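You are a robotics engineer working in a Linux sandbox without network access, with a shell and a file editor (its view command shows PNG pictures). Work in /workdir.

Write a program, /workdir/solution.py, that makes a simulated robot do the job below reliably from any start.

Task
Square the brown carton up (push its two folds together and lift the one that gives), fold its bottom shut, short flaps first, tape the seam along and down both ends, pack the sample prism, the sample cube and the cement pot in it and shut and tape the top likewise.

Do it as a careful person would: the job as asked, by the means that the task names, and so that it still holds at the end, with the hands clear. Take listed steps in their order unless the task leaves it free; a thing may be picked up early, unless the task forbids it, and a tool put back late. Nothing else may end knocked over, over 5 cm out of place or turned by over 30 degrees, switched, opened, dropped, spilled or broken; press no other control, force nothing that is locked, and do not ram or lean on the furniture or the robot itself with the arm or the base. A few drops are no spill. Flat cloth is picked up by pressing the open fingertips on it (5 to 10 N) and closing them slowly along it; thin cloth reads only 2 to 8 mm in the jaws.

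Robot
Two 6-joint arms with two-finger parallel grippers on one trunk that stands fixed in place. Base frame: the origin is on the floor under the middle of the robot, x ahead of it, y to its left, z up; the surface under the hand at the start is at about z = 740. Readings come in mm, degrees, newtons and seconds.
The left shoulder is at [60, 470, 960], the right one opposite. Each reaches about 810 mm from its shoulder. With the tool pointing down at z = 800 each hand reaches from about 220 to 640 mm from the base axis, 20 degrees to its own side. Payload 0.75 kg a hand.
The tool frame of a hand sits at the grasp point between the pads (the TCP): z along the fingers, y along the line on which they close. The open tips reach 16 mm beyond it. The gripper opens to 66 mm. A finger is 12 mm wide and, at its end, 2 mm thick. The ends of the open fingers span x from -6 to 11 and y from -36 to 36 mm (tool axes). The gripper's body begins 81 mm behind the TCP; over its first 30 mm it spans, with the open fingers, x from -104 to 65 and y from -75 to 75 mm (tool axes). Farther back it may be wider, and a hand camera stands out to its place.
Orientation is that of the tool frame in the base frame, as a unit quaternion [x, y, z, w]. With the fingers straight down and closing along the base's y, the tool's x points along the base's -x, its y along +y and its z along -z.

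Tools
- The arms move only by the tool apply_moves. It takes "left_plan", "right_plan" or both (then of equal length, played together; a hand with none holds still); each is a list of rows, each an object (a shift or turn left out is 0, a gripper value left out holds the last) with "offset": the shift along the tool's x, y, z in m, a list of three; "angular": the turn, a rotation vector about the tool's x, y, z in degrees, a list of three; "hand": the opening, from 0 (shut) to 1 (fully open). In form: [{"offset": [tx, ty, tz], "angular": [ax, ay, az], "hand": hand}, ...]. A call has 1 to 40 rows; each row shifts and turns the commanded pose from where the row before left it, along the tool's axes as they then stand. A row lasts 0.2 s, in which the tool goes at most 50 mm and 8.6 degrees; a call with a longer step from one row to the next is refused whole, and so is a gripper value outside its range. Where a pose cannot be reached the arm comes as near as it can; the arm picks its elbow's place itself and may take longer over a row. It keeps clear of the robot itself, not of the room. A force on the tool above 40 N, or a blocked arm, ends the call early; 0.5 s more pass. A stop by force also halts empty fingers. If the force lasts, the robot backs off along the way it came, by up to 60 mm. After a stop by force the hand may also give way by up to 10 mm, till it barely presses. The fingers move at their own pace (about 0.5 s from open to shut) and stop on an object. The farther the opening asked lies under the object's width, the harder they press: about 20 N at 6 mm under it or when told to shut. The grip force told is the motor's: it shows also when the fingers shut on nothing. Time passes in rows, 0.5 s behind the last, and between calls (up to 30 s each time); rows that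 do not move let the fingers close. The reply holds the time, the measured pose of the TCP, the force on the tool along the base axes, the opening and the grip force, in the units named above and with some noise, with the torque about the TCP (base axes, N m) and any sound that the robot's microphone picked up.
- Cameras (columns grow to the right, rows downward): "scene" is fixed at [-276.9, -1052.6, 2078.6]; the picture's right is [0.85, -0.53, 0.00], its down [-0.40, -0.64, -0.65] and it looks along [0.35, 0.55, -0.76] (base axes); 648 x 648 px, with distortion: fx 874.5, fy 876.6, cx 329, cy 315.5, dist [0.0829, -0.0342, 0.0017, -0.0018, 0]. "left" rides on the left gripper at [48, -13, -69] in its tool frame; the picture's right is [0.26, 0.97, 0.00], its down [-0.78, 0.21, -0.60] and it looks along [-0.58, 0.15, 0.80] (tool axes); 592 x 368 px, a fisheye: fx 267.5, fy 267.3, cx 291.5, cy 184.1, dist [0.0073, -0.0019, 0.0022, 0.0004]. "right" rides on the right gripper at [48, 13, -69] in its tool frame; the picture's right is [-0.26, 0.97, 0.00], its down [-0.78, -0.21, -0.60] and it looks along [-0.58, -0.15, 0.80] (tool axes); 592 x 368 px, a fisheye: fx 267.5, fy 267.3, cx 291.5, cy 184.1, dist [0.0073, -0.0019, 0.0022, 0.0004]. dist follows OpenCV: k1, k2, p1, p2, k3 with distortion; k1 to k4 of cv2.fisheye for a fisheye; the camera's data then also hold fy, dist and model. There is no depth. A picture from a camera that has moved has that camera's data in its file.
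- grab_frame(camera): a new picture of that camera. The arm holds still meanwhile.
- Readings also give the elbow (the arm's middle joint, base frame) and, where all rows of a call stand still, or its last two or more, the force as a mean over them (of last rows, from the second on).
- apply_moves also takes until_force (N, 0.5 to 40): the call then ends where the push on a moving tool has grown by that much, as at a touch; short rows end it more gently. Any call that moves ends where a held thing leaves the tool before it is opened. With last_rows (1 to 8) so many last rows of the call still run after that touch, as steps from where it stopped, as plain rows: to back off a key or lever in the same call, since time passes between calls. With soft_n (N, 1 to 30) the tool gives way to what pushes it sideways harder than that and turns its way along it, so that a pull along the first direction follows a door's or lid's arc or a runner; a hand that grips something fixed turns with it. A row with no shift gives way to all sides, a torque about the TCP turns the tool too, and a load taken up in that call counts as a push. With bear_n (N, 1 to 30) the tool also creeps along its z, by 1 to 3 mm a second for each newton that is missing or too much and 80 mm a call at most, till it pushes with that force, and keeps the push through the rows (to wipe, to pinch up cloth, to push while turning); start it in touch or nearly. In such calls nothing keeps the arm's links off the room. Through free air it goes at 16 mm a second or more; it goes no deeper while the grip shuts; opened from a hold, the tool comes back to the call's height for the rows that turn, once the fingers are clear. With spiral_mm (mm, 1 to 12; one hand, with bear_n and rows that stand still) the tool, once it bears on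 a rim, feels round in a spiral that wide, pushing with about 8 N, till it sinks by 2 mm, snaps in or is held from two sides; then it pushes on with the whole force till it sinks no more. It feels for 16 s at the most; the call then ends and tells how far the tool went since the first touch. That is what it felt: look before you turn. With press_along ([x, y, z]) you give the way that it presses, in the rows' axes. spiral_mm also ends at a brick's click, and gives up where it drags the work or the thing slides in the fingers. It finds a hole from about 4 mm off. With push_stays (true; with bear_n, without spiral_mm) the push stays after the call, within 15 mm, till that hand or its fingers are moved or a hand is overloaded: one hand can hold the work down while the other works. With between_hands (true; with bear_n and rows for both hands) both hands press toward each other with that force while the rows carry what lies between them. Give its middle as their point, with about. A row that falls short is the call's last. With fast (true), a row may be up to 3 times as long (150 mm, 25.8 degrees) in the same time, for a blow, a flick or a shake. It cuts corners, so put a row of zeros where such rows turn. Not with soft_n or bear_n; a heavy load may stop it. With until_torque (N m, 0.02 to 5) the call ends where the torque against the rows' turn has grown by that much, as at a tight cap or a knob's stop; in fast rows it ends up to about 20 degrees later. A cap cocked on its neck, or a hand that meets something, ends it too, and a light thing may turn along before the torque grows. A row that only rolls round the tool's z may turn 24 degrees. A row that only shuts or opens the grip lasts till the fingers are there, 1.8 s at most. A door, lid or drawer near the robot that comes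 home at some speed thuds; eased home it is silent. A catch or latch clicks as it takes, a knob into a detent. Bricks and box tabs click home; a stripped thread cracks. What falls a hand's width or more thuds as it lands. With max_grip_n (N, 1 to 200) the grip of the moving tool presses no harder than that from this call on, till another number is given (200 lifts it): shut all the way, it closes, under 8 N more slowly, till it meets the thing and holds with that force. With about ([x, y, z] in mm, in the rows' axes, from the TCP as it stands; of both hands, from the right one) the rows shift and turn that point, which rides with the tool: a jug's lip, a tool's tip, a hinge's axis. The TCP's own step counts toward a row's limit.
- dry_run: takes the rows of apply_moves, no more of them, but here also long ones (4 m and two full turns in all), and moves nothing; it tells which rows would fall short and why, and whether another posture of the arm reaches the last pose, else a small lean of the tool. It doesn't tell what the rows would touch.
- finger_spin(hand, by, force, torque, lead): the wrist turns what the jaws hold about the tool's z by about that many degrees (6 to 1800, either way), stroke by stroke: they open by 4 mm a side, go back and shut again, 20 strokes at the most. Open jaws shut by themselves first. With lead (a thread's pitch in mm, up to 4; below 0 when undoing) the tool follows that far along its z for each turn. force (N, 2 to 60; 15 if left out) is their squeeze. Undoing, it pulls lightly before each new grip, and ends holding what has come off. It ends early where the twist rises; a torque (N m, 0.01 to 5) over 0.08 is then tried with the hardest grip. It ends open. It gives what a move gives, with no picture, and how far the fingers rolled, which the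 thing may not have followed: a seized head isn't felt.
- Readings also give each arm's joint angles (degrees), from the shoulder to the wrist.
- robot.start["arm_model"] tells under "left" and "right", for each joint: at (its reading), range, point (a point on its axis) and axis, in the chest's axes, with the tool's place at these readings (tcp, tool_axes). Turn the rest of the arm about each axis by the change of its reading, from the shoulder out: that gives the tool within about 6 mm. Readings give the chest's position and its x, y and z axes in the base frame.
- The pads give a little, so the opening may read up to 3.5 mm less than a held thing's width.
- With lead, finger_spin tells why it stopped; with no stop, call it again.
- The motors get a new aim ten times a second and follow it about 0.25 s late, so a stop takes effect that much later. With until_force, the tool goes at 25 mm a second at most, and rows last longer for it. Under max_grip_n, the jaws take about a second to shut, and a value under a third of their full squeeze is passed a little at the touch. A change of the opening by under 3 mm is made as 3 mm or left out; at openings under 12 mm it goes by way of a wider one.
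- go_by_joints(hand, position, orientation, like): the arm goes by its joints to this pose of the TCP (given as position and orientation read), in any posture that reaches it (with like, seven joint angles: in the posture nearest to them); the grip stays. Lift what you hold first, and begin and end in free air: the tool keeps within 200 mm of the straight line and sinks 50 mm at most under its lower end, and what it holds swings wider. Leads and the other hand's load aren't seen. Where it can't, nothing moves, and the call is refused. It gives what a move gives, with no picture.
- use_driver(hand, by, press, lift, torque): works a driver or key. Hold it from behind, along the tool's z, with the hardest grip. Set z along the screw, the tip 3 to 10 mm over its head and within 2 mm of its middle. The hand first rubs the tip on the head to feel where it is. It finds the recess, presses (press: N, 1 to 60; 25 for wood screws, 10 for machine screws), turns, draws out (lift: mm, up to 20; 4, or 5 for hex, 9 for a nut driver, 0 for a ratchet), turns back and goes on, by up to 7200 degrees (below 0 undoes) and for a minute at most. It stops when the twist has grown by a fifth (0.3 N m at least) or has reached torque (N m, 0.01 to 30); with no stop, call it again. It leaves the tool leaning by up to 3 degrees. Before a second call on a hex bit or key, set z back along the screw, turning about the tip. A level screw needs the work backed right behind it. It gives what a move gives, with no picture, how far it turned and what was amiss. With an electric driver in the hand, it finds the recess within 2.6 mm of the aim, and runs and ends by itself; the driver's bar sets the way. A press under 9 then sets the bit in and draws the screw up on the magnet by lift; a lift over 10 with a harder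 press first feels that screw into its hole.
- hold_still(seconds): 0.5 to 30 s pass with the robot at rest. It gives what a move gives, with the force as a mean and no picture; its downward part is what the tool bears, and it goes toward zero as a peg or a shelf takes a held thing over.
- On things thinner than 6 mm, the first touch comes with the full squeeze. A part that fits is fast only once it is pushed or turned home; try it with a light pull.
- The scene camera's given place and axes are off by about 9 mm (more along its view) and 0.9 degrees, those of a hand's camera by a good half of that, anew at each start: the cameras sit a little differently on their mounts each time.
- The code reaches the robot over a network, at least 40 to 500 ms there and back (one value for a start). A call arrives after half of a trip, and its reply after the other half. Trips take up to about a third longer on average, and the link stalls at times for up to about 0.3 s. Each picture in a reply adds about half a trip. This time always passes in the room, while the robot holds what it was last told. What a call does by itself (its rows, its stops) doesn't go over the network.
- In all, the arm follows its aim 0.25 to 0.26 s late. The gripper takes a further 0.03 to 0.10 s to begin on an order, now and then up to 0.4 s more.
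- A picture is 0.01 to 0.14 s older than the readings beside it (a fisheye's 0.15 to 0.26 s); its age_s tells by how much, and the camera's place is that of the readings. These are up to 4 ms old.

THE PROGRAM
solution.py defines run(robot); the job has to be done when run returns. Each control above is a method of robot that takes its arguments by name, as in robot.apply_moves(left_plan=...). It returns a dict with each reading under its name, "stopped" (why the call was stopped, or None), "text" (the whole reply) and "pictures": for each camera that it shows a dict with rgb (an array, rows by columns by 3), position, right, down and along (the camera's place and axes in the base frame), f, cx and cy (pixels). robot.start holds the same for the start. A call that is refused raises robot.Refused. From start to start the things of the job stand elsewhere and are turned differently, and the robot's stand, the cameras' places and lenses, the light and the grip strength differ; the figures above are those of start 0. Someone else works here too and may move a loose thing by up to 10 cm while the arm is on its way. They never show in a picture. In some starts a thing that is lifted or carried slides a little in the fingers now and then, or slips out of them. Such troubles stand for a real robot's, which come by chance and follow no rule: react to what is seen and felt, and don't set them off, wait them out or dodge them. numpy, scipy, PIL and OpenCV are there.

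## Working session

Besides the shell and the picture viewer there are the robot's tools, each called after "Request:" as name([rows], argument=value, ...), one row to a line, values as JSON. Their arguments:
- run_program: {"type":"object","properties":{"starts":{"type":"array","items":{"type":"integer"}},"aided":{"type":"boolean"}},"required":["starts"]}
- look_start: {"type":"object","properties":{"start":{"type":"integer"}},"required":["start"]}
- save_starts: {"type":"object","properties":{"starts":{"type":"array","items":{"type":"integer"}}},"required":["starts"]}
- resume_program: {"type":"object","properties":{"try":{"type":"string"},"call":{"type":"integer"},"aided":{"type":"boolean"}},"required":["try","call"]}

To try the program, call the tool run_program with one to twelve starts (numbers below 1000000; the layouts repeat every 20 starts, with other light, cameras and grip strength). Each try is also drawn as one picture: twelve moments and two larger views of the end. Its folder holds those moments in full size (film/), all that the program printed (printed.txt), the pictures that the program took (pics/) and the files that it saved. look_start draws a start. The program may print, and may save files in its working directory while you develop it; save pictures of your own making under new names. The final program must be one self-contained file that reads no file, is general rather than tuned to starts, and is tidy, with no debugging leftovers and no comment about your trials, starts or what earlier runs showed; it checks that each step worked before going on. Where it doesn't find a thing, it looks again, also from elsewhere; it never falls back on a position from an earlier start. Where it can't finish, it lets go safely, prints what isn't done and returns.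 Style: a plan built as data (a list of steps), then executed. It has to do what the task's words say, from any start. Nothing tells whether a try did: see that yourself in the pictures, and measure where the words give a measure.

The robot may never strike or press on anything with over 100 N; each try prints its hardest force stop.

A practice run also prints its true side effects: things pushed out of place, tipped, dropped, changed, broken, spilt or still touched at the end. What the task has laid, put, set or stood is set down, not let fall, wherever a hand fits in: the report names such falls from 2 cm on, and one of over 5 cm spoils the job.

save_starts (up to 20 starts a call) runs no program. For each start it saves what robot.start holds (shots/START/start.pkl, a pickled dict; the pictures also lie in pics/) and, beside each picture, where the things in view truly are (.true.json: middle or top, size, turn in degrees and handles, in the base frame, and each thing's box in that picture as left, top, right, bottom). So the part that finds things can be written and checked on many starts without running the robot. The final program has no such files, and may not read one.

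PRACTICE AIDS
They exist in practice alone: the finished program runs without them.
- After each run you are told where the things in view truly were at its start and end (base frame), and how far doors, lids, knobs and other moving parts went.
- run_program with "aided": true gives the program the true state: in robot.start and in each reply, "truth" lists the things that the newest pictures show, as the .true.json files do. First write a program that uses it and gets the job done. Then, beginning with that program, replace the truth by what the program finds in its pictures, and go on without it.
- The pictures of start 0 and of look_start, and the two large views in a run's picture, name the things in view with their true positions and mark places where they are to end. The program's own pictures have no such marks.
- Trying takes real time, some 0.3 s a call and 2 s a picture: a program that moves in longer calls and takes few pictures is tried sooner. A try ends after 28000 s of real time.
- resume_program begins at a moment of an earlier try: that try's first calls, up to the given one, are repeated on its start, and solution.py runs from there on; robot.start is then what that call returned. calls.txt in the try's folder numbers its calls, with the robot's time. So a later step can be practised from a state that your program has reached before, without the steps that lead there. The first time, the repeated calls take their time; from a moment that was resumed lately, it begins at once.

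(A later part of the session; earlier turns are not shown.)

```bash
cd /workdir; cat src/d_things.py src/e_job.py src/f_plan.py
```

```text
# -------------------------------------------------------------------------------------- things

# The carton's frame sits in its middle: x toward the right wall, y toward the far wall, z along
# the tube. Walls and flaps are listed near, right, far, left.
HALF_LONG, HALF_WIDE, BOARD, FLAP = 120.0, 85.0, 3.5, 86.2
HINGES = vec(55.5, 52, 55.5, 52)
FLAT = 2.2                                              # the angle between the walls of the flat carton
OPEN, SHUT = np.zeros(4), np.full(4, 90.0)


def carton_shape(shear, upper=OPEN, lower=OPEN):
    wide = HALF_WIDE * heading(shear)
    corners = np.array([-HALF_LONG * X - wide, HALF_LONG * X - wide, HALF_LONG * X + wide, -HALF_LONG * X + wide])
    sides = np.roll(corners, -1, 0) - corners
    inward = np.cross(Z, unit(sides))
    walls = pose(corners + sides / 2 - inward * BOARD / 2, np.stack([unit(sides), inward, np.tile(Z, (4, 1))], -1))
    frames, halves = [walls], [np.column_stack([norm(sides) / 2, [BOARD / 2] * 4, HINGES])]
    for end, angles in ((1, upper), (-1, lower)):
        frames.append(walls @ pose(end * HINGES[:, None] * Z, spin(0, -end * angles)) @ pose(end * FLAP / 2 * Z))
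        halves.append(np.column_stack([norm(sides) / 2 - 2.5, [BOARD / 2] * 4, [FLAP / 2] * 4]))
    return Solid(np.vstack(frames), np.vstack(halves), ["brown"] * 12)


def lying_carton(sheet, shear):
    """The carton's frame as it lies; `sheet` is on the table under its lowest wall, x toward the right fold."""
    return sheet @ pose((HALF_WIDE * cosd(shear), 0, BOARD + HALF_WIDE * sind(shear)), spin(0, 90))


def lying_shape(sheet, shear=FLAT):
    return carton_shape(shear).at(lying_carton(sheet, shear))


def nudged(T, x):
    """A level pose moved by x[0], x[1] on the table and turned by x[2] about its own origin."""
    return pose(T[:3, 3] + (x[0], x[1], 0), spin(2, x[2]) @ T[:3, :3])


def table_moves(T, reach, step, turn, turn_step):
    """Rigid moves of a thing at T over the table."""
    x = grid(span(reach, step), span(reach, step), span(turn, turn_step))
    return pose(T[:3, 3] + x * (1, 1, 0), spin(2, x[:, 2])) @ pose(-T[:3, 3])


def find_sheet(views):
    """Roughly where the flat carton lies."""
    plane = TopView((0, 800), (-700, 400), 6)
    brown = plane.votes(views, "brown", TABLE + 5, 0.075)
    score, x, y, yaw = plane.peaks(range(-180, 0, 3), lambda yaw: plane.respond(
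        brown, yaw, 300, lambda u, v: contrast(rectangle(u, v, 205, 142), rectangle(u, v, 235, 172))))[0]
    log('sheet score', score)  #dev
    if score < 0.25:
        raise Trouble("the flat carton is not to be seen")
    return level(x, y, TABLE, yaw) @ pose(-HALF_WIDE * X)


# A good's frame stands on the table under its middle; the hand closes along its y.
Good = namedtuple("Good", "name half weight solid")
PRISM = Good("sample prism", vec(80, 20, 20), 5.5, block((0, 0, 20), (80, 20, 20), "grey"))
CUBE = Good("sample cube", vec(25, 25, 25), 2.7, block((0, 0, 25), (25, 25, 25), "grey"))
POT = Good("cement pot", vec(27, 27, 23), 1.0, drum((0, 0, 43), 26.2, 2.9, "red") + drum((0, 0, 19), 25.5, 19, "", 4))
GOODS = (PRISM, CUBE, POT)

# The tape gun's frame is on the table under its middle as it lies, x from the handle to the roller.
ROLL, ROLLER, GUN_CENTRE = vec(34.5, 9.5, 31), vec(141, -52, 30), vec(15, -5, 22)
GUN = (drum(ROLL, 52, 24, "orange") + drum(ROLL + 0.6 * Z, 36.5, 24, "blue") + drum(ROLLER, 12, 25, "", 3)
       + block((-89.5, -17, 30), (65.5, 10, 11), "blue") + block((-89.5, -17, 30), (65.5, 6.5, 16), "blue"))
GUN_BALLS = np.array([(*ROLL, 58), (*ROLLER, 28), (100, -25, 30, 34), (-60, -17, 30, 20), (-100, -17, 30, 20),
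                      (-138, -17, 30, 20)])


def fit_on_table(views, solid, guess, reach=0):
    """A solid's pose on the table near a guess, which may be off by `reach`; and the fit."""
    if reach:
        guess = sweep(views, solid.at(guess), table_moves(guess, reach, reach / 7, 10, 2.5), 3) @ guess
    found = fit(views, lambda x: solid.at(nudged(guess, x)), (8, 8, 8), (7, 4, 3), 6)
    return nudged(guess, found.x), found


def good_candidates(views, good, plane):
    """Poses at which the pictures show something like a good's top."""
    top = TABLE + 2 * good.half[2]
    if good is POT:
        red = plane.votes(views, "red", top, 0.08)
        found = plane.peaks([0], lambda yaw: plane.respond(
            red, yaw, 45, lambda u, v: contrast(np.hypot(u, v) < 25, np.hypot(u, v) < 42)), 2)
    else:
        grey = np.clip(plane.median(views, "grey", top), -0.1, 0.16)
        a, b = good.half[:2]

        def edge(normal, half, other):
            def weigh(u, v):
                depth, along = half - (u, v, -u, -v)[normal], (v, u)[normal % 2]
                strip = (np.abs(along) < other - 2) & (np.abs(depth) < 9)
                return contrast(strip & (depth > 2), strip & (depth < -2))
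            return weigh

        def score_at(yaw):
            sides = [plane.respond(grey, yaw, a + 20, edge(k, *((a, b), (b, a))[k % 2])) for k in range(4)]
            return np.minimum(np.array(sides), 0.03).sum(0) + np.min(sides, 0)

        found = plane.peaks(range(0, 180 if a > b else 90, 5), score_at, 4)
    return [level(x, y, TABLE, yaw) for _, x, y, yaw in found]


def find_good(views, good, plane, others=()):
    """A good's pose on the table, or None; `others` are (good, pose) of those known to lie elsewhere."""
    best, place = 0.5, None
    for guess in good_candidates(views, good, plane):
        T, found = fit_on_table(views, good.solid, guess)
        log('   candidate', good.name, T[:2, 3], yaw_of(T), found.count, found.share)  #dev
        apart = all(box_distance(P, other.half, T[:3, 3]) > good.half[1] - 6 for other, P in others)
        if apart and found.count >= 14 and found.share > best:
            best, place = found.share, T
    return place


def find_gun(views):
    """The pose of the lying tape gun, or None."""
    plane = TopView((100, 800), (-950, -100), 4)
    hub, tape = (plane.votes(views, name, TABLE + 54, limit) for name, limit in (("blue", 0.12), ("orange", 0.08)))
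    handle = plane.votes(views, "blue", TABLE + 44, 0.12)
    roll = (plane.respond(hub, 0, 60, lambda u, v: contrast(np.hypot(u, v) < 33, np.hypot(u, v) < 54))
            + plane.respond(tape, 0, 60, lambda u, v: -contrast(np.hypot(u, v) < 37, np.hypot(u, v) < 52)))
    score, x, y, yaw = plane.peaks(range(0, 360, 4), lambda yaw: roll + plane.respond(
        handle, yaw, 200, lambda u, v: contrast(rectangle(u + 128, v + 26, 58, 10), rectangle(u + 128, v + 26, 58, 35))))[0]
    T, found = fit_on_table(views, GUN, level(x, y, TABLE, yaw) @ pose(-ROLL * (1, 1, 0)), 10)
    log('   gun', score, T[:2, 3], yaw_of(T), found.count, found.share)  #dev
    return T if found.share > 0.6 and found.count > 30 else None


def find_table_edges(views):
    """The least x and the greatest y of the table top, where its colour ends."""
    plane = TopView((180, 640), (-120, 560), 4)
    warmth, light = (plane.median(views, name, TABLE) for name in ("brown", "grey"))
    across = np.median(warmth[plane.xs > 300], 0)
    fall = across[:-4] - across[4:]
    left = plane.ys[2:-2][np.argmax(fall * (plane.ys[2:-2] > 150))] if fall.max() > 0.012 else plane.ys[-1]
    strip = (plane.ys > 0) & (plane.ys < left - 20)
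    change = np.median((np.abs(warmth[3:] - warmth[:-3]) * 3 + np.abs(light[3:] - light[:-3]))[:, strip], 1)
    edges = plane.xs[1:-2][(change > 0.06) & (plane.xs[1:-2] < 330)]
    log('   table', fall.max(), change.max())  #dev
    return (edges.max() if len(edges) else plane.xs[0]), left


class Calibration:
    """Finds the errors of arms and cameras, and the flat carton's pose, from sights of its outline."""

    def __init__(self, rig, sheet):
        self.rig, self.guess, self.sheet, self.sights = rig, sheet, sheet, []
        self.x = np.zeros(45)
        self.sigma = np.r_[ERROR_SPREAD, ERROR_SPREAD, 9, 9, 14, 1, 1, 1, 40, 40, 6]

    def add(self, view):
        """Takes a picture in, if the carton's outline is found in it."""
        solid = lying_shape(self.sheet)
        eye = pose(view.T[:3, 3], view.T[:3, :3])
        reach = 9 if view.fisheye else 2.5
        turns = grid(span(reach, reach / 10), span(reach, reach / 10), span(6, 3))
        solid = solid.at(sweep([view], solid, eye @ pose(NONE, from_rotvec(turns)) @ inv(eye)))
        found = fit([view], lambda x: solid.at(eye @ small(x) @ inv(eye)), (15, 15, 15, 4, 4, 4), (14, 10, 6, 4, 3))
        log('  sight', view.camera, found.count, round(found.share, 2))  #dev
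        if found.share < 0.7 or found.count < 40:
            return False
        m = found.matches[0]
        self.sights.append((view, apply(inv(self.sheet), lying_shape(self.sheet).points(m.box, m.local)), m))
        for scale in (20, 4, 1):
            self.x = robust_fit(self.misses, self.x, self.sigma, scale, 2)
        self.install(self.x)
        return True

    def install(self, x):
        for arm, errors in zip(self.rig.arms.values(), (x[:18], x[18:36])):
            if not np.array_equal(errors, arm.errors):
                arm.set_errors(errors)
        self.rig.scene_shift, self.sheet = small(x[36:42]), nudged(self.guess, x[42:])

    def update(self, view):
        """Gives a picture its camera's pose by the errors as now known."""
        arm = self.rig.arms.get(view.camera)
        view.T = arm.tool(view.q) @ arm.mount if arm else view.given @ self.rig.scene_shift
        return view

    def misses(self, x):
        self.install(x)
        return np.concatenate([((self.update(view).project(apply(self.sheet, points)) - m.uv) * m.normal).sum(1)
                               for view, points, m in self.sights])

    def agreement(self):
        """The share of its edge points that the worst picture has in accord with the rest."""
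        close = np.abs(self.misses(self.x)) < 2
        ends = np.cumsum([len(points) for _, points, _ in self.sights])
        log('  agreement', np.array([c.mean() for c in np.split(close, ends[:-1])]), 'rms', np.sqrt(np.mean(np.minimum(self.misses(self.x) ** 2, 9))))  #dev
        return min(part.mean() for part in np.split(close, ends[:-1]))

    def postures(self, side):
        """Joint angles from which a hand sees the carton, each as unlike the earlier ones as can be."""
        middle = apply(self.sheet, (HALF_WIDE + 50 * SIGN[side], 0, 0))
        places = middle + grid(span(210, 70), span(280, 70), (200, 270, 340))
        places = places[(norm(places - middle) < 400) & (norm(places - middle) > 240)]
        q, _ = self.rig.viewpoints(side, middle, places, room=45)
        q = q[(np.abs(q[:, 3]) < 115) & (np.abs(q[:, 5]) < 150)]
        weights = vec(2, 2, 1.5, 1, 1, 0.6)
        novelty = norm((q - HOME) * weights)
        chosen = q[np.argmin(novelty)]
        while True:
            yield chosen
            novelty = np.minimum(novelty, norm((q - chosen) * weights))
            chosen = q[np.argmax(novelty)]


# ----------------------------------------------------------------------------------------- job

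class Job:
    """What is known of the things, and the steps that the plan is made of."""

    def __init__(self, robot):
        self.rig = Rig(robot)
        self.left, self.right = self.rig.arms.values()
        self.sheet = None

    def calibrate(self):
        rig = self.rig
        rig.obstacles["unknown"] = (pose((650, 0, 870)), vec(200, 900, 140))
        for side, arm in rig.arms.items():
            rig.swing(side, arm.q - (0, 12, 0, 0, 0, 0))
        rig.go_home()
        views = [rig.look("scene")]
        for side in SIDES:
            views.append(rig.look_at(side, vec(380, -180 - 60 * SIGN[side], TABLE), vec(300, -180 - 150 * SIGN[side], 1180)))
            rig.go_home(side)
        sheet = find_sheet(views[:1] * 2 + views)
        truth_sheet(rig, sheet, 'rough')  #dev
        far = apply(sheet, grid((-120, 290), (142,), (0,)))[:, 0].max()
        rig.obstacles["unknown"] = (pose((far + 300, -250, 870)), vec(300, 350, 140))
        rig.obstacles["low things"] = (pose((500, 0, TABLE)), vec(500, 900, 60))
        calibration = Calibration(rig, sheet)
        for view in views:
            calibration.add(calibration.update(view))
        for side in SIDES:
            good = 0
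            for q in itertools.islice(calibration.postures(side), 18):
                try:
                    rig.travel(side, q)
                except Trouble:
                    continue
                good += calibration.add(rig.look(side))
                if good == 10:
                    break
            rig.go_home(side)
        calibration.agreement()
        self.sheet = calibration.sheet
        truth_sheet(rig, self.sheet, 'fine')  #dev
        log('errors', self.left.errors, self.right.errors, calibration.x[36:])  #dev

    def survey(self):
        rig = self.rig
        rig.look("scene")
        for target, wish in (((320, 20), (300, 50)), ((310, 230), (290, 240)), ((530, 240), (480, 260)), ((560, 50), (470, 120)), ((430, 140), (390, 170))):
            rig.look_at("left", vec(*target, TABLE), vec(*wish, 1060))
        rig.go_home("left")
        for target, wish in (((450, -560), (400, -500)), ((450, -620), (400, -700))):
            rig.look_at("right", vec(*target, TABLE), vec(*wish, 1080))
        rig.go_home("right")


Step = namedtuple("Step", "name action")
PLAN = [
    Step("calibrate", Job.calibrate),
    Step("survey", Job.survey),
]


def run(robot):
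    job = Job(robot)
    for number, step in enumerate(PLAN):
        if skip_step(job, number, step): continue  #dev
        step.action(job)
```

```bash
cd /workdir; cat dev/build dev/patch.py dev/lg dev/lib.py
```

```text
#!/usr/bin/env python3
"""build [final] [from TRY[:START] STEP] [until STEP] [extra FILE]"""
import sys, glob, os, pickle, re
os.chdir('/workdir'); a = sys.argv[1:]
src = ''.join(open(f).read() for f in sorted(glob.glob('src/[a-z]_*.py')))
if 'final' in a: src = ''.join(l for l in src.splitlines(True) if not l.rstrip().endswith('#dev'))
else:
    src += open('dev/patch.py').read()
    if 'extra' in a: src += open('dev/' + a[a.index('extra') + 1]).read()
    if 'from' in a:
        t, step = a[a.index('from') + 1:][:2]; t = t.split(':')
        d = glob.glob(f'runs/{int(t[0]):03d}_start{t[1] if len(t) > 1 else "*"}')[0]
        s = [s for s in pickle.load(open(d + '/dev.pkl', 'rb'))['states'] if s[0].startswith(step)][-1]
        name = a[a.index('as') + 1] if 'as' in a else s[0]
        src += f'RESUME = {(name, s[1], s[2])!r}\n'; print(d, 'call', s[1], s[0])
    if 'until' in a: src += f"UNTIL = [s.name for s in PLAN if s.name.startswith({a[a.index('until') + 1]!r})][0]\n"
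compile(src, 'solution.py', 'exec'); open('solution.py', 'w').write(src)


# ---- development only
import pickle, traceback, time as _time
np.set_printoptions(precision=2, suppress=True, linewidth=220)
DEV = dict(n=0, truth={}, states=[], views=[], calls=[], out=None, clock=0)
def log(*a):
    if DEV['out'] is None: DEV['out'] = open('log.txt', 'w')
    print(f"[{DEV['n']}]", *[round(float(x), 2) if isinstance(x, (float, np.floating)) else x for x in a], file=DEV['out']); DEV['out'].flush()
def take_truth(reply):
    for t in reply.get('truth') or []: DEV['truth'][t['name'].replace('brown carton ', '')] = dict(t, time=DEV['n'])
def record(rig, control, r):
    DEV['n'] += 1; take_truth(r); DEV['clock'] = r.get('clock', DEV['clock'])
    extra = {k: str(v)[:130] for k, v in r.items() if k not in ('text', 'truth', 'pictures', 'clock', 'taken', 'arm_model', 'stops so far') and not k.startswith(('left_', 'right_', 'chest', 'stopped in')) and 'allow a turn' not in k and v is not None}
    if extra: log('  !', extra)
    DEV['last'] = {k: v for k, v in r.items() if k not in ('pictures', 'truth')} if 'left_width' in r else DEV.get('last')
def keep_view(rig, view):
    view.n = DEV['n']
    DEV['views'].append({k: v for k, v in vars(view).items() if k not in ('rgb', 'tints')} | dict(truth=dict(DEV['truth']), step=DEV.get('step'), tools={s: a.tool() for s, a in rig.arms.items()}))
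def true(name):
    t = DEV['truth'].get(name)
    return t and dict(t, age=DEV['n'] - t['time'])
def truth_sheet(rig, sheet, tag):
    t = true('brown carton'); log(tag, 'sheet', sheet[:2, 3], yaw_of(sheet), t and ('true', t['centre'][:2], t['yaw'], t['age']))
def state_of(job):
    return dict(job={k: v for k, v in vars(job).items() if k not in ('rig', 'left', 'right')}, rig={k: v for k, v in vars(job.rig).items() if k not in ('robot', 'arms')}, arms={s: dict(vars(a)) for s, a in job.rig.arms.items()}, n=DEV['n'], truth=DEV['truth'])
def restore(job, st):
    vars(job).update(st['job']); vars(job.rig).update(st['rig']); DEV['n'] = st['n']; DEV['truth'] = st['truth']
    for s, a in job.rig.arms.items(): vars(a).update(st['arms'][s])
def mark(job, name):
    DEV['states'].append((name, DEV['n'], pickle.dumps(state_of(job))))
def skip_step(job, number, step):
    DEV['job'] = job
    if 'RESUME' in globals() and not DEV.get('resumed'):
        if step.name != RESUME[0]: return True
        DEV['resumed'] = True; restore(job, pickle.loads(RESUME[2]))
    if DEV.get('stopped'): return True
    DEV['step'] = step.name; mark(job, step.name); log('=====', step.name, 'clock', int(DEV['clock']), 'cpu', int(_time.process_time()))
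    if step.name == globals().get('UNTIL'): DEV['stopped'] = True; return True
_run = run
def run(robot):
    take_truth(robot.start)
    try: _run(robot)
    except Exception:
        log(traceback.format_exc()); print(traceback.format_exc()[-400:])
    if 'job' in DEV: mark(DEV['job'], 'end')
    log('end clock', int(DEV['clock']), 'cpu', int(_time.process_time()))
    pickle.dump({k: DEV[k] for k in ('states', 'views')}, open('dev.pkl', 'wb'))
#!/bin/bash
# lg TRY [START]: log of a try
cat /workdir/runs/$(printf %03d $1)_start${2:-*}/log.txt
"""exec this: the program's names, plus loaders for the views of a try"""
import glob, os, json, pickle
exec(''.join(open(f).read() for f in sorted(glob.glob('/workdir/src/[a-z]_*.py'))) + open('/workdir/dev/patch.py').read())
def log(*a): print(*[round(float(x), 2) if isinstance(x, (float, np.floating)) else x for x in a]) if VERBOSE[0] else None
VERBOSE = [True]
def folder(t, s=None): return glob.glob(f'/workdir/runs/{int(t):03d}_start{"*" if s is None else s}')[0]
class NoRobot:
    class Refused(Exception): pass
    start = pickle.load(open('/workdir/shots/0/start.pkl', 'rb'))
def load(d, step='end'):
    D = pickle.load(open(d + '/dev.pkl', 'rb')); job = Job(NoRobot)
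    restore(job, pickle.loads([s for s in D['states'] if s[0].startswith(step)][-1][2]))
    files = sorted(glob.glob(d + '/pics/*.png'), key=lambda f: int(os.path.basename(f).split('_')[0]))
    files = files[len(files) - len(D['views']):]; views = []
    for e, f in zip(D['views'], files):
        assert e['camera'] in os.path.basename(f), (e['camera'], f)
        v = View.__new__(View); vars(v).update(e); v.tints = {}; v.rgb = cv2.imread(f)[:, :, ::-1].copy(); views.append(v)
    return job, views
def draw(v, solid=None, matches=None, balls=False):
    im = v.rgb[:, :, ::-1].copy()
    if solid is not None:
        for p in outline_in(v, solid, 5).uv: cv2.circle(im, tuple(np.round(p * 4).astype(int)), 3, (0, 255, 0), -1, cv2.LINE_AA, 2)
    if matches is not None:
        for p in matches.uv: cv2.circle(im, tuple(np.round(p).astype(int)), 1, (0, 0, 255), -1)
    if balls:
        g = grid(range(6, im.shape[1], 8), range(6, im.shape[0], 8)); s = v.sees(v.T[:3, 3] + v.rays(g) * 1500)
        for p in g[~s]: cv2.circle(im, tuple(p.astype(int)), 1, (255, 0, 255), -1)
    cv2.putText(im, f'{v.n} {v.camera[0]}', (4, 16), 0, .5, (0, 255, 255), 1)
    return im
def montage(ims, cols=3, scale=1.0, name='s'):
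    ims = [cv2.resize(i, None, fx=scale * min(1, 368 / i.shape[0] if i.shape[0] == 648 else 1), fy=scale * min(1, 368 / i.shape[0] if i.shape[0] == 648 else 1), interpolation=cv2.INTER_AREA) for i in ims]
    h, w = max(i.shape[0] for i in ims), max(i.shape[1] for i in ims); out = np.zeros((h * -(-len(ims) // cols), w * min(cols, len(ims)), 3), np.uint8)
    for k, i in enumerate(ims): out[k // cols * h:k // cols * h + i.shape[0], k % cols * w:k % cols * w + i.shape[1]] = i if i.ndim == 3 else i[..., None]
    cv2.imwrite(f'/workdir/tmp/{name}.png', out)
```

```bash
cd /workdir/dev; cat xhelp.py; echo ------x13; cat x13.py; echo ------x15; cat x15.py; echo ------x16; cat x16.py
```

```text
CAM = {s: pose((48, 12.7*SIGN[s], -70), aim((-0.577, -0.1535*SIGN[s], 0.802), x=(-0.257*SIGN[s], 0.966, 0))) for s in SIDES}
PARK = vec(0, -20, 90, 0, 100, 0)
BODY = np.array([(x, y, z) for x in (-104, 65) for y in (-75, 75) for z in (-81, -130)] + [(0, 36, 16), (0, -36, 16), (-120, 0, -130)], float)
def tip(p, h, el, roll=0, at=(0, 0, 16)):
    """tool pointing along heading h (vector), el degrees down; its point `at` at p"""
    z = unit(h) * cosd(el) - Z * sind(el)
    R = aim(z, y=np.cross(Z, h)) @ rot(Z, roll)
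    return pose(np.asarray(p, float) - R @ vec(*at), R)
def view(b, s, target, frm, near=None, up=15, floor=70):
    """tool pose whose camera at frm looks at target; best roll for the joints"""
    z = unit(np.asarray(target, float) - frm); best = None
    for r in range(0, 360, 15):
        R = aim(z, x=np.cross(z, Z) if abs(z[2]) < .99 else X); R = np.column_stack([R[:, 0], R[:, 1], z]) @ rot(Z, r) @ rot(X, -up)
        T = pose(frm, R) @ inv(b.model[s].mount @ CAM[s]); low = apply(T, BODY)[:, 2].min()
        for q in ik(s, inv(b.model[s].base) @ T):
            q = q - b.model[s].x[:6]
            if margin(q) < 5 or low < TABLE + floor: continue
            c = np.abs(q - (b.qa[s] if near is None else near)) @ vec(1, 1, 1, 1, 1, .5) - T[2, 3] * 0.5
            if best is None or c < best[0]: best = (c, q)
    if best is None: raise RuntimeError(f'no view {frm}')
    return best[1]
ROLLER = vec(141, -52, 29)
def gunpose(p, d, gamma):
    r = -unit(d); gz = np.cross(r, Z); gx = cosd(gamma) * r + sind(gamma) * Z
    R = np.column_stack([gx, np.cross(gz, gx), gz])
    return pose(np.asarray(p, float) - R @ ROLLER, R)
def gunsay(b, tag=''):
    g = b.truth.get('blue tape gun'); G = b.read('right') @ b.mem['hold']
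    b.say(tag, 'gun', {k: v for k, v in g.items() if k in ('centre', 'yaw', 'tilt', 'handles', 'time')}, 'model', apply(G, (0, 0, 29)), apply(G, (-93, -17, 29)))
def truehold(b):
    """gun in the right tool, from the truth; gy is taken along the closing axis"""
    if globals().get('DRY'):
        if b.read('right')[2, 3] > 1000 and abs(b.mem['hold'][2, 0]) < .9: b.mem['hold'] = pose((27, 17, 88), aim(-X, x=Z))
        return
    g = b.truth['blue tape gun']; T = b.read('right'); c = apply(inv(T), g['centre']); h = apply(inv(T), g['handles'][0])
    gy = Y * np.sign(b.mem['hold'][1, 1]); d = c - h; gx = unit(d - gy * (d @ gy))
    R = np.column_stack([gx, gy, np.cross(gx, gy)]) @ rot(Z, np.degrees(np.arcsin(d @ gy / 94.5) - np.arcsin(17 / 94.5)))
    b.mem['hold'] = pose(c - R @ vec(0, 0, 29), R)
    b.say('hold: handle at', h, 'pivot', round(np.degrees(np.arctan2(gx[0], gx[2])), 1), 'in plane', round(np.degrees(np.arcsin(d @ gy / 94.5) - np.arcsin(17 / 94.5)), 1), 'roller', apply(T @ b.mem['hold'], ROLLER), 'F', b.force('right'), '' if g['time'] == b.n else 'OLD')
def boxtruth(b, up):
    """box frame from the truth: x along the long walls (to the right wall), z to the top flaps"""
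    t = b.truth; P = lambda k: np.array(t[k]['centre'], float)
    return {k: (t[k]['centre'], t[k]['time'] == b.n) for k in t if 'wall' in k or k == 'brown carton'}
def pinch(B, side, az, tilt, at=(0, 0), half=124, roll=0):
    """B: x = pinch axis to the right, z up at the start"""
    s = SIGN[side]; out = rot(X, az) @ Z
    z = -s * X * cosd(tilt) - out * sind(tilt)
    R = aim(z, x=-out) @ rot(Z, roll)
    return B @ pose(vec(s * half, *at) - R @ vec(2.5, 0, 16), R)
def config(b, s, T, k):
    q = ik(s, inv(b.model[s].base) @ T)[k] - b.model[s].x[:6]
    return q
def compliance(s, q):
    J = jacobian(s, q)[:3]
    return 1000 * J @ np.diag(np.radians(1) / STIFF) @ J.T
def track(b, path, ts, gain=.7, tol=7, fmax=14, F0=None, tries=4, show=True):
    """path(t) -> {side: pose}; the push is integrated from the error"""
    F = {s: b.push[s].copy() for s in path(ts[0])}
    for t in ts:
        g = path(t)
        for k in range(tries):
            r = b.move(**{s: (g[s], F[s]) for s in g}, speed=10, rest=0)
            e = {s: b.read(s)[:3, 3] - g[s][:3, 3] for s in g}
            if show: b.say(t, *[f'{s[0].upper()} e{e[s]} F{F[s]}' for s in g]); b.carton()
            for s in g:
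                F[s] = F[s] - gain * np.linalg.solve(compliance(s, b.qa[s]) + .5 * np.eye(3), e[s])
                F[s] *= min(1, fmax / np.linalg.norm(F[s]))
            if max(np.linalg.norm(v) for v in e.values()) < tol: break
    return F
def gunkit(b, c, a):
    truehold(b); H = b.mem['hold']
    AT['right'] = apply(H, ROLLER); LOAD['right'] = (4, apply(H, (15, -5, 22)))
    def W(al, z, g, n=0):
        while True:
            T = gunpose(c + al*a + z*Z + n * np.cross(Z, a), a, g) @ inv(H)
            if np.linalg.norm(T[:3, 3] - HAND * T[:3, 2] - apply(b.model['right'].base, shoulder('right'))) < 598: return T
            g += 1
    def st(tag):
        say = b.say; b.say = lambda *x: None; truehold(b); b.say = say
        G = b.read('right') @ b.mem['hold']; p = apply(G, ROLLER) - c; t = b.truth['brown carton']; D = rotvec(inv(H) @ b.mem['hold'])
        b.say(tag, 'roller', vec(p @ a, p @ np.cross(Z, a), p[2]), 'gamma', round(np.degrees(np.arctan2(G[2, 0], -G[:3, 0] @ a))), 'slip', D, 'F', b.force('right'), 'box', [int(x) for x in t['centre']], t['yaw'], [int(b.truth[k + ' bottom flap']['now']) for k in ('front', 'back')])
    return W, st
------x13
START = 14
def main(b):
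    C = pose((400, -165, 740), rot(Z, -90)); u = C[:3, 0]
    P = lambda a, z, v=0: apply(C, (a, v, z))
    L = lambda a, z, el=50: tip(P(a, z), u, el, roll=-90, at=(2.5, 0, 16)); R = lambda a, z, el=70: tip(P(a, z), -u, el, roll=90, at=(2.5, 0, 16))
    for s in SIDES: b.joints(s, b.q(s) + vec(0, -5, 0, 0, 0, 0))
    b.look('scene')
    b.glide(left=L(-150, 120), right=R(320, 120), hands={'left': 0, 'right': 0})
    b.move(left=L(-150, 15), right=R(320, 20), rest=2)
    b.move(left=L(-140, 2), right=R(310, 10), rest=2)
    d = b.servo('right', R(298, 10.5), axes=(2,))
    b.move(left=(L(-122, 1), 2*u), right=(shifted(R(292, 10.5), d), -2*u), rest=2, speed=8)
    b.move(left=(L(-122, 0), 2*u-6*Z), rest=1, speed=8)
    b.move(left=(L(-122, 0), 15*u-6*Z), right=(shifted(R(292, 10.5), d), -15*u), rest=2, speed=8); b.status('squeeze')
    arc = lambda th, r=170: vec(122 + r*cosd(th), 4.5 + r*sind(th))
    for part in (((5, 15), (10, 14)), ((15, 12), (20, 10), (30, 8), (40, 6)), ((50, 5), (60, 4), (70, 3), (78, 3))):
        Ls, Rs = [], []
        for th, f in part:
            c = arc(th); d = unit(c - (-120, 4)); Ls.append((L(-122, 0), f*d[0]*u - 6*Z)); Rs.append((R(*c, 70 - th*0.1), -f * (d[0]*u + d[1]*Z)))
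        b.move(left=Ls, right=Rs, speed=8); b.status(); b.carton()
    b.move(right=(R(*arc(88), 62), -u - 6*Z), rest=1, speed=8); b.carton()
    b.move(left=[L(-140, 20), L(-160, 100), L(-260, 200)], speed=20); b.carton()
    for th in range(100, 151, 10):
        b.move(right=(R(*arc(th), 62 + (th - 90) / 5), -u - 3*Z), rest=1, speed=8); b.status(f'th{th}', ['right']); b.carton()
    for th in range(140, 69, -10):
        b.move(right=R(*arc(th, 174), 62 + (th - 90) / 5), rest=1, speed=8); b.carton(f'back th{th}')
    b.move(right=shifted(b.cmd('right'), 60*Z + 30*u)); b.wait(5); b.look('scene'); b.carton()
------x15
START = 14
def main(b):
    C = pose((400, -165, 740), rot(Z, -90)); u = C[:3, 0]
    P = lambda a, z, v=0: apply(C, (a, v, z))
    R = lambda a, z, el=70: tip(P(a, z), -u, el, roll=90, at=(2.5, 0, 16))
    arc = lambda th, r=170: vec(122 + r*cosd(th), 4.5 + r*sind(th))
    b.move(right=(R(*arc(135), 70), -u - 3*Z), rest=1, speed=8); b.status('135', ['right']); b.carton()
    for th in range(125, 59, -10):
        b.move(right=(R(*arc(th, 172), 62 + (th - 90) / 5), -Z), rest=1, speed=8); b.status('', ['right']); b.carton(f'back th{th}')
    b.move(right=shifted(b.cmd('right'), 60*Z + 30*u)); b.carton(); b.wait(5); b.look('scene'); b.carton(); b.wait(30); b.carton()
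------x16
START = 14
def main(b):
    B0 = pose((401, -171 - 20, 829), rot(Z, -90)); a = B0[:3, 0]; f = 10
    H = lambda B, s, d=0: pinch(B, s, 90, 15, (0, 28), 124 + d, 0 if s == 'left' else 180)
    def rep(tag):
        b.carton(tag); t = b.truth
        b.say('     ', *[f"{s[0]} {apply(b.read(s), (2.5, 0, 16))} F{b.force(s)}" for s in SIDES], t['right wall']['centre'], t['left wall']['centre'])
    b.joints('left', config(b, 'left', shifted(H(B0, 'left', 40), 120*Z), 1))
    b.glide(right=config(b, 'right', shifted(H(B0, 'right', 60), 120*Z), 0))
    b.move(left=H(B0, 'left', 30), right=H(B0, 'right', 30), rest=1, hands={'left': 1, 'right': 1}); b.look('scene')
    b.move(left=H(B0, 'left'), right=H(B0, 'right'), rest=1, speed=8); rep(0)
    for g in (3, 6, f):
        b.move(left=(H(B0, 'left'), g*a), right=(H(B0, 'right'), -g*a), rest=1, speed=8); rep(g)
    B1 = pose((370, -105, 740 + 141.5), rot(Z, -90) @ rot(X, -90))
    path = [shifted(B0, 50*Z)] + [pose(blend(B0, B1, t)[:3, 3] * (1, 1, 0) + (0, 0, 740 + z), rot(Z, -90) @ rot(X, -90*t)) for t, z in ((.25, 180), (.5, 195), (.75, 190), (1, 175))] + [shifted(B1, 10*Z), shifted(B1, -3*Z)]
    for B in path:
        a = B[:3, 0]
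        b.move(left=(H(B, 'left'), f*a), right=(H(B, 'right'), -f*a), speed=15, turn=4); rep('')
    b.look('scene')
    b.move(left=H(B1, 'left', 20), right=H(B1, 'right', 20), speed=10, rest=1); b.carton()
    b.move(left=shifted(H(B1, 'left', 70), 100*Z), right=shifted(H(B1, 'right', 70), 100*Z)); b.look('scene'); b.carton(); b.say(boxtruth(b, 0))
```

```bash
cd /workdir/dev; for f in x19 x21 x25 x39; do echo ------$f; cat $f.py; done
```

```text
------x19
START = 14
def main(b):
    c = vec(364, -106, 881.5); a = heading(-87); n = heading(-2.8 + 1.5)
    def S(s, phi, rho=60, el=None):
        o = SIGN[s] * a; p = c + 120*o + 52*Z + rho * (cosd(phi)*Z - sind(phi)*o) + 4 * (cosd(phi)*o + sind(phi)*Z)
        return tip(p, -o, 35 + phi * 35 / 135, at=(0, 0, 16))
    for s in SIDES: b.joints(s, config(b, s, shifted(S(s, 0), 40*SIGN[s]*a), 0))
    b.say(b.qa)
    b.move(left=S('left', -10), right=S('right', -10), hands={'left': 0, 'right': 0}, rest=2); b.look('scene'); b.status()
    for phi in (0, 15, 30, 45, 60, 75, 90, 105, 120, 130):
        b.move(left=S('left', phi), right=S('right', phi), rest=2, speed=8); b.status(phi); b.carton()
        if phi in (90, 130): b.look('scene'); b.look('left')
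    for phi in (110, 90, 70, 50):
        b.move(left=S('left', phi), right=S('right', phi), rest=2, speed=8); b.status(phi); b.carton()
    b.move(**{s: shifted(S(s, 0), 60*Z + 60*SIGN[s]*a) for s in SIDES}); b.look('scene'); b.carton(); b.say(boxtruth(b, 0))
------x21
START = 14
def main(b):
    c = vec(361.5, -104, 881.5); a = heading(-87.3)
    def S(s, phi, rho=60, el=None):
        o = SIGN[s] * a; p = c + 120*o + 52*Z + rho * (cosd(phi)*Z - sind(phi)*o) + 4 * (cosd(phi)*o + sind(phi)*Z)
        return tip(p, -o, 35 + phi * 35 / 135 + max(0, phi - 130) * .3, at=(0, 0, 16))
    b.look('scene')
    for phi in (136, 142, 148, 154, 160):
        b.move(left=S('left', phi), right=S('right', phi), rest=2, speed=8); b.status(phi); b.carton()
        if max(abs(b.force(s)[2]) for s in SIDES) > 12: break
    b.look('scene'); b.look('left')
    for phi in (130, 110, 90, 70, 50):
        b.move(left=S('left', phi), right=S('right', phi), rest=2, speed=8); b.status(phi); b.carton()
    b.move(**{s: shifted(S(s, 0), 60*Z + 60*SIGN[s]*a) for s in SIDES}); b.look('scene'); b.carton(); b.say(boxtruth(b, 0))
------x25
START = 14
def main(b):
    c = vec(367, -106.5, 881.5); a = heading(-88); n = heading(2)
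    def pt(o, phi, rho, al): return c + al*a + 85*o + 55.5*Z + rho * (cosd(phi)*Z - sind(phi)*o) + 5 * (cosd(phi)*o + sind(phi)*Z)
    L = lambda p, el: tip(p, heading(-42), el, roll=90, at=(2.5, 0, 16)); R = lambda p: tip(p, heading(110), 50, roll=0, at=(0, 0, 16))
    l = lambda phi, rho=66: L(pt(-n, phi, rho, 70), 33 + max(phi, 0) / 90 * 12); r = lambda phi, rho=60: R(pt(n, phi, rho, 95))
    b.move(**{s: shifted(b.cmd(s), 40*Z) for s in SIDES})
    b.glide(left=config(b, 'left', shifted(l(0), -50*n + 70*Z - 60*a), 0), right=config(b, 'right', shifted(r(0), 50*n + 70*Z + 60*a), 0))
    b.move(left=shifted(l(0), -50*n + 20*Z)); b.look('scene')
    path = lambda phi: {'left': l(phi), 'right': r(phi)}
    track(b, path, [-15], tol=3, tries=1)
    track(b, path, [0, 8, 16, 24, 32, 40, 50, 60, 70, 80, 88], show=False, gain=.5); b.carton()
    b.move(right=(r(90), -9*Z), left=(l(88), -4*Z), rest=1); b.status(); b.carton()
    b.move(left=(l(84, 66), -3*Z), speed=5); b.move(left=(l(85, 96), -3*Z), speed=5, rest=1); b.status(); b.carton()
    b.move(left=(l(90, 96), -12*Z), speed=5, rest=2); b.status('press'); b.carton()
    b.move(right=shifted(r(90), 30*Z), speed=8); b.move(right=shifted(r(90), 100*Z + 100*a)); b.look('scene'); b.status('alone'); b.carton()
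    G = pose((414, -606, 740), rot(Z, 10)); gx = G[:3, 0]
    T = tip(apply(G, (-76, -17, 39)), gx, 90, at=(2, 0, 0))
    b.glide(right=shifted(T, 200*Z)); b.grip('right', 1); b.move(right=T, rest=2); b.status('at', ['right'])
    b.grip('right', 0, max_grip_n=12); b.wait(1); b.look('scene')
    b.mem['hold'] = inv(b.read('right')) @ G
    b.move(right=(shifted(T, 270*Z), 4*Z), speed=10, rest=2)
    b.move(right=(turned(b.cmd('right'), G[:3, 1], -8), 4*Z), speed=10, turn=2, rest=4)
    b.grip('right', 0, max_grip_n=200); b.wait(1); b.look('right'); truehold(b); b.status()
------x39
START = 14
def main(b):
    B0 = pose((322, -133, 881.5), rot(Z, -99)); a = B0[:3, 0]; n = B0[:3, 1]; f = 9
    def H(p, a, s, roll, d=0):
        return tip(p + SIGN[s] * (124 + d) * a, -SIGN[s] * a, 5, roll * SIGN[s], at=(2.5, 0, 16))
    def rep(tag):
        b.look('scene'); b.carton(tag); b.say('     ', *[f"{s[0]} {apply(b.read(s), (2.5, 0, 16))} F{b.force(s)} q{b.q(s)[3:]}" for s in SIDES])
    p = B0[:3, 3] - 38 * Z; r0, r1 = -90, 90
    for s in SIDES: b.joints(s, config(b, s, shifted(H(p, a, s, r0, 50), 170*Z), 1))
    b.move(**{s: H(p, a, s, r0, 25) for s in SIDES}, rest=1, hands={s: 0 for s in SIDES})
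    b.move(**{s: H(p, a, s, r0) for s in SIDES}, rest=1, speed=8)
    b.move(**{s: (H(p, a, s, r0), -SIGN[s]*f*a) for s in SIDES}, rest=1, speed=4); rep(f)
    for x, y, z, yaw, t in ((322, -133, 880, -99, 0), (350, -115, 915, -92, 0), (350, -115, 915, -92, .25), (350, -115, 915, -92, .5), (350, -115, 915, -92, .75), (350, -115, 915, -92, 1), (325, -85, 870, -95, 1), (325, -85, 845, -95, 1), (325, -85, 832, -95, 1)):
        p = vec(x, y, z); a = heading(yaw)
        b.move(**{s: (H(p, a, s, r0 + t * (r1 - r0)), -SIGN[s]*f*a) for s in SIDES}, speed=15, turn=6); rep((z, t))
    b.move(**{s: H(p, a, s, r1, 20) for s in SIDES}, speed=8, rest=1)
    b.move(**{s: shifted(H(p, a, s, r1, 40), 200*Z) for s in SIDES}); rep('free')
```

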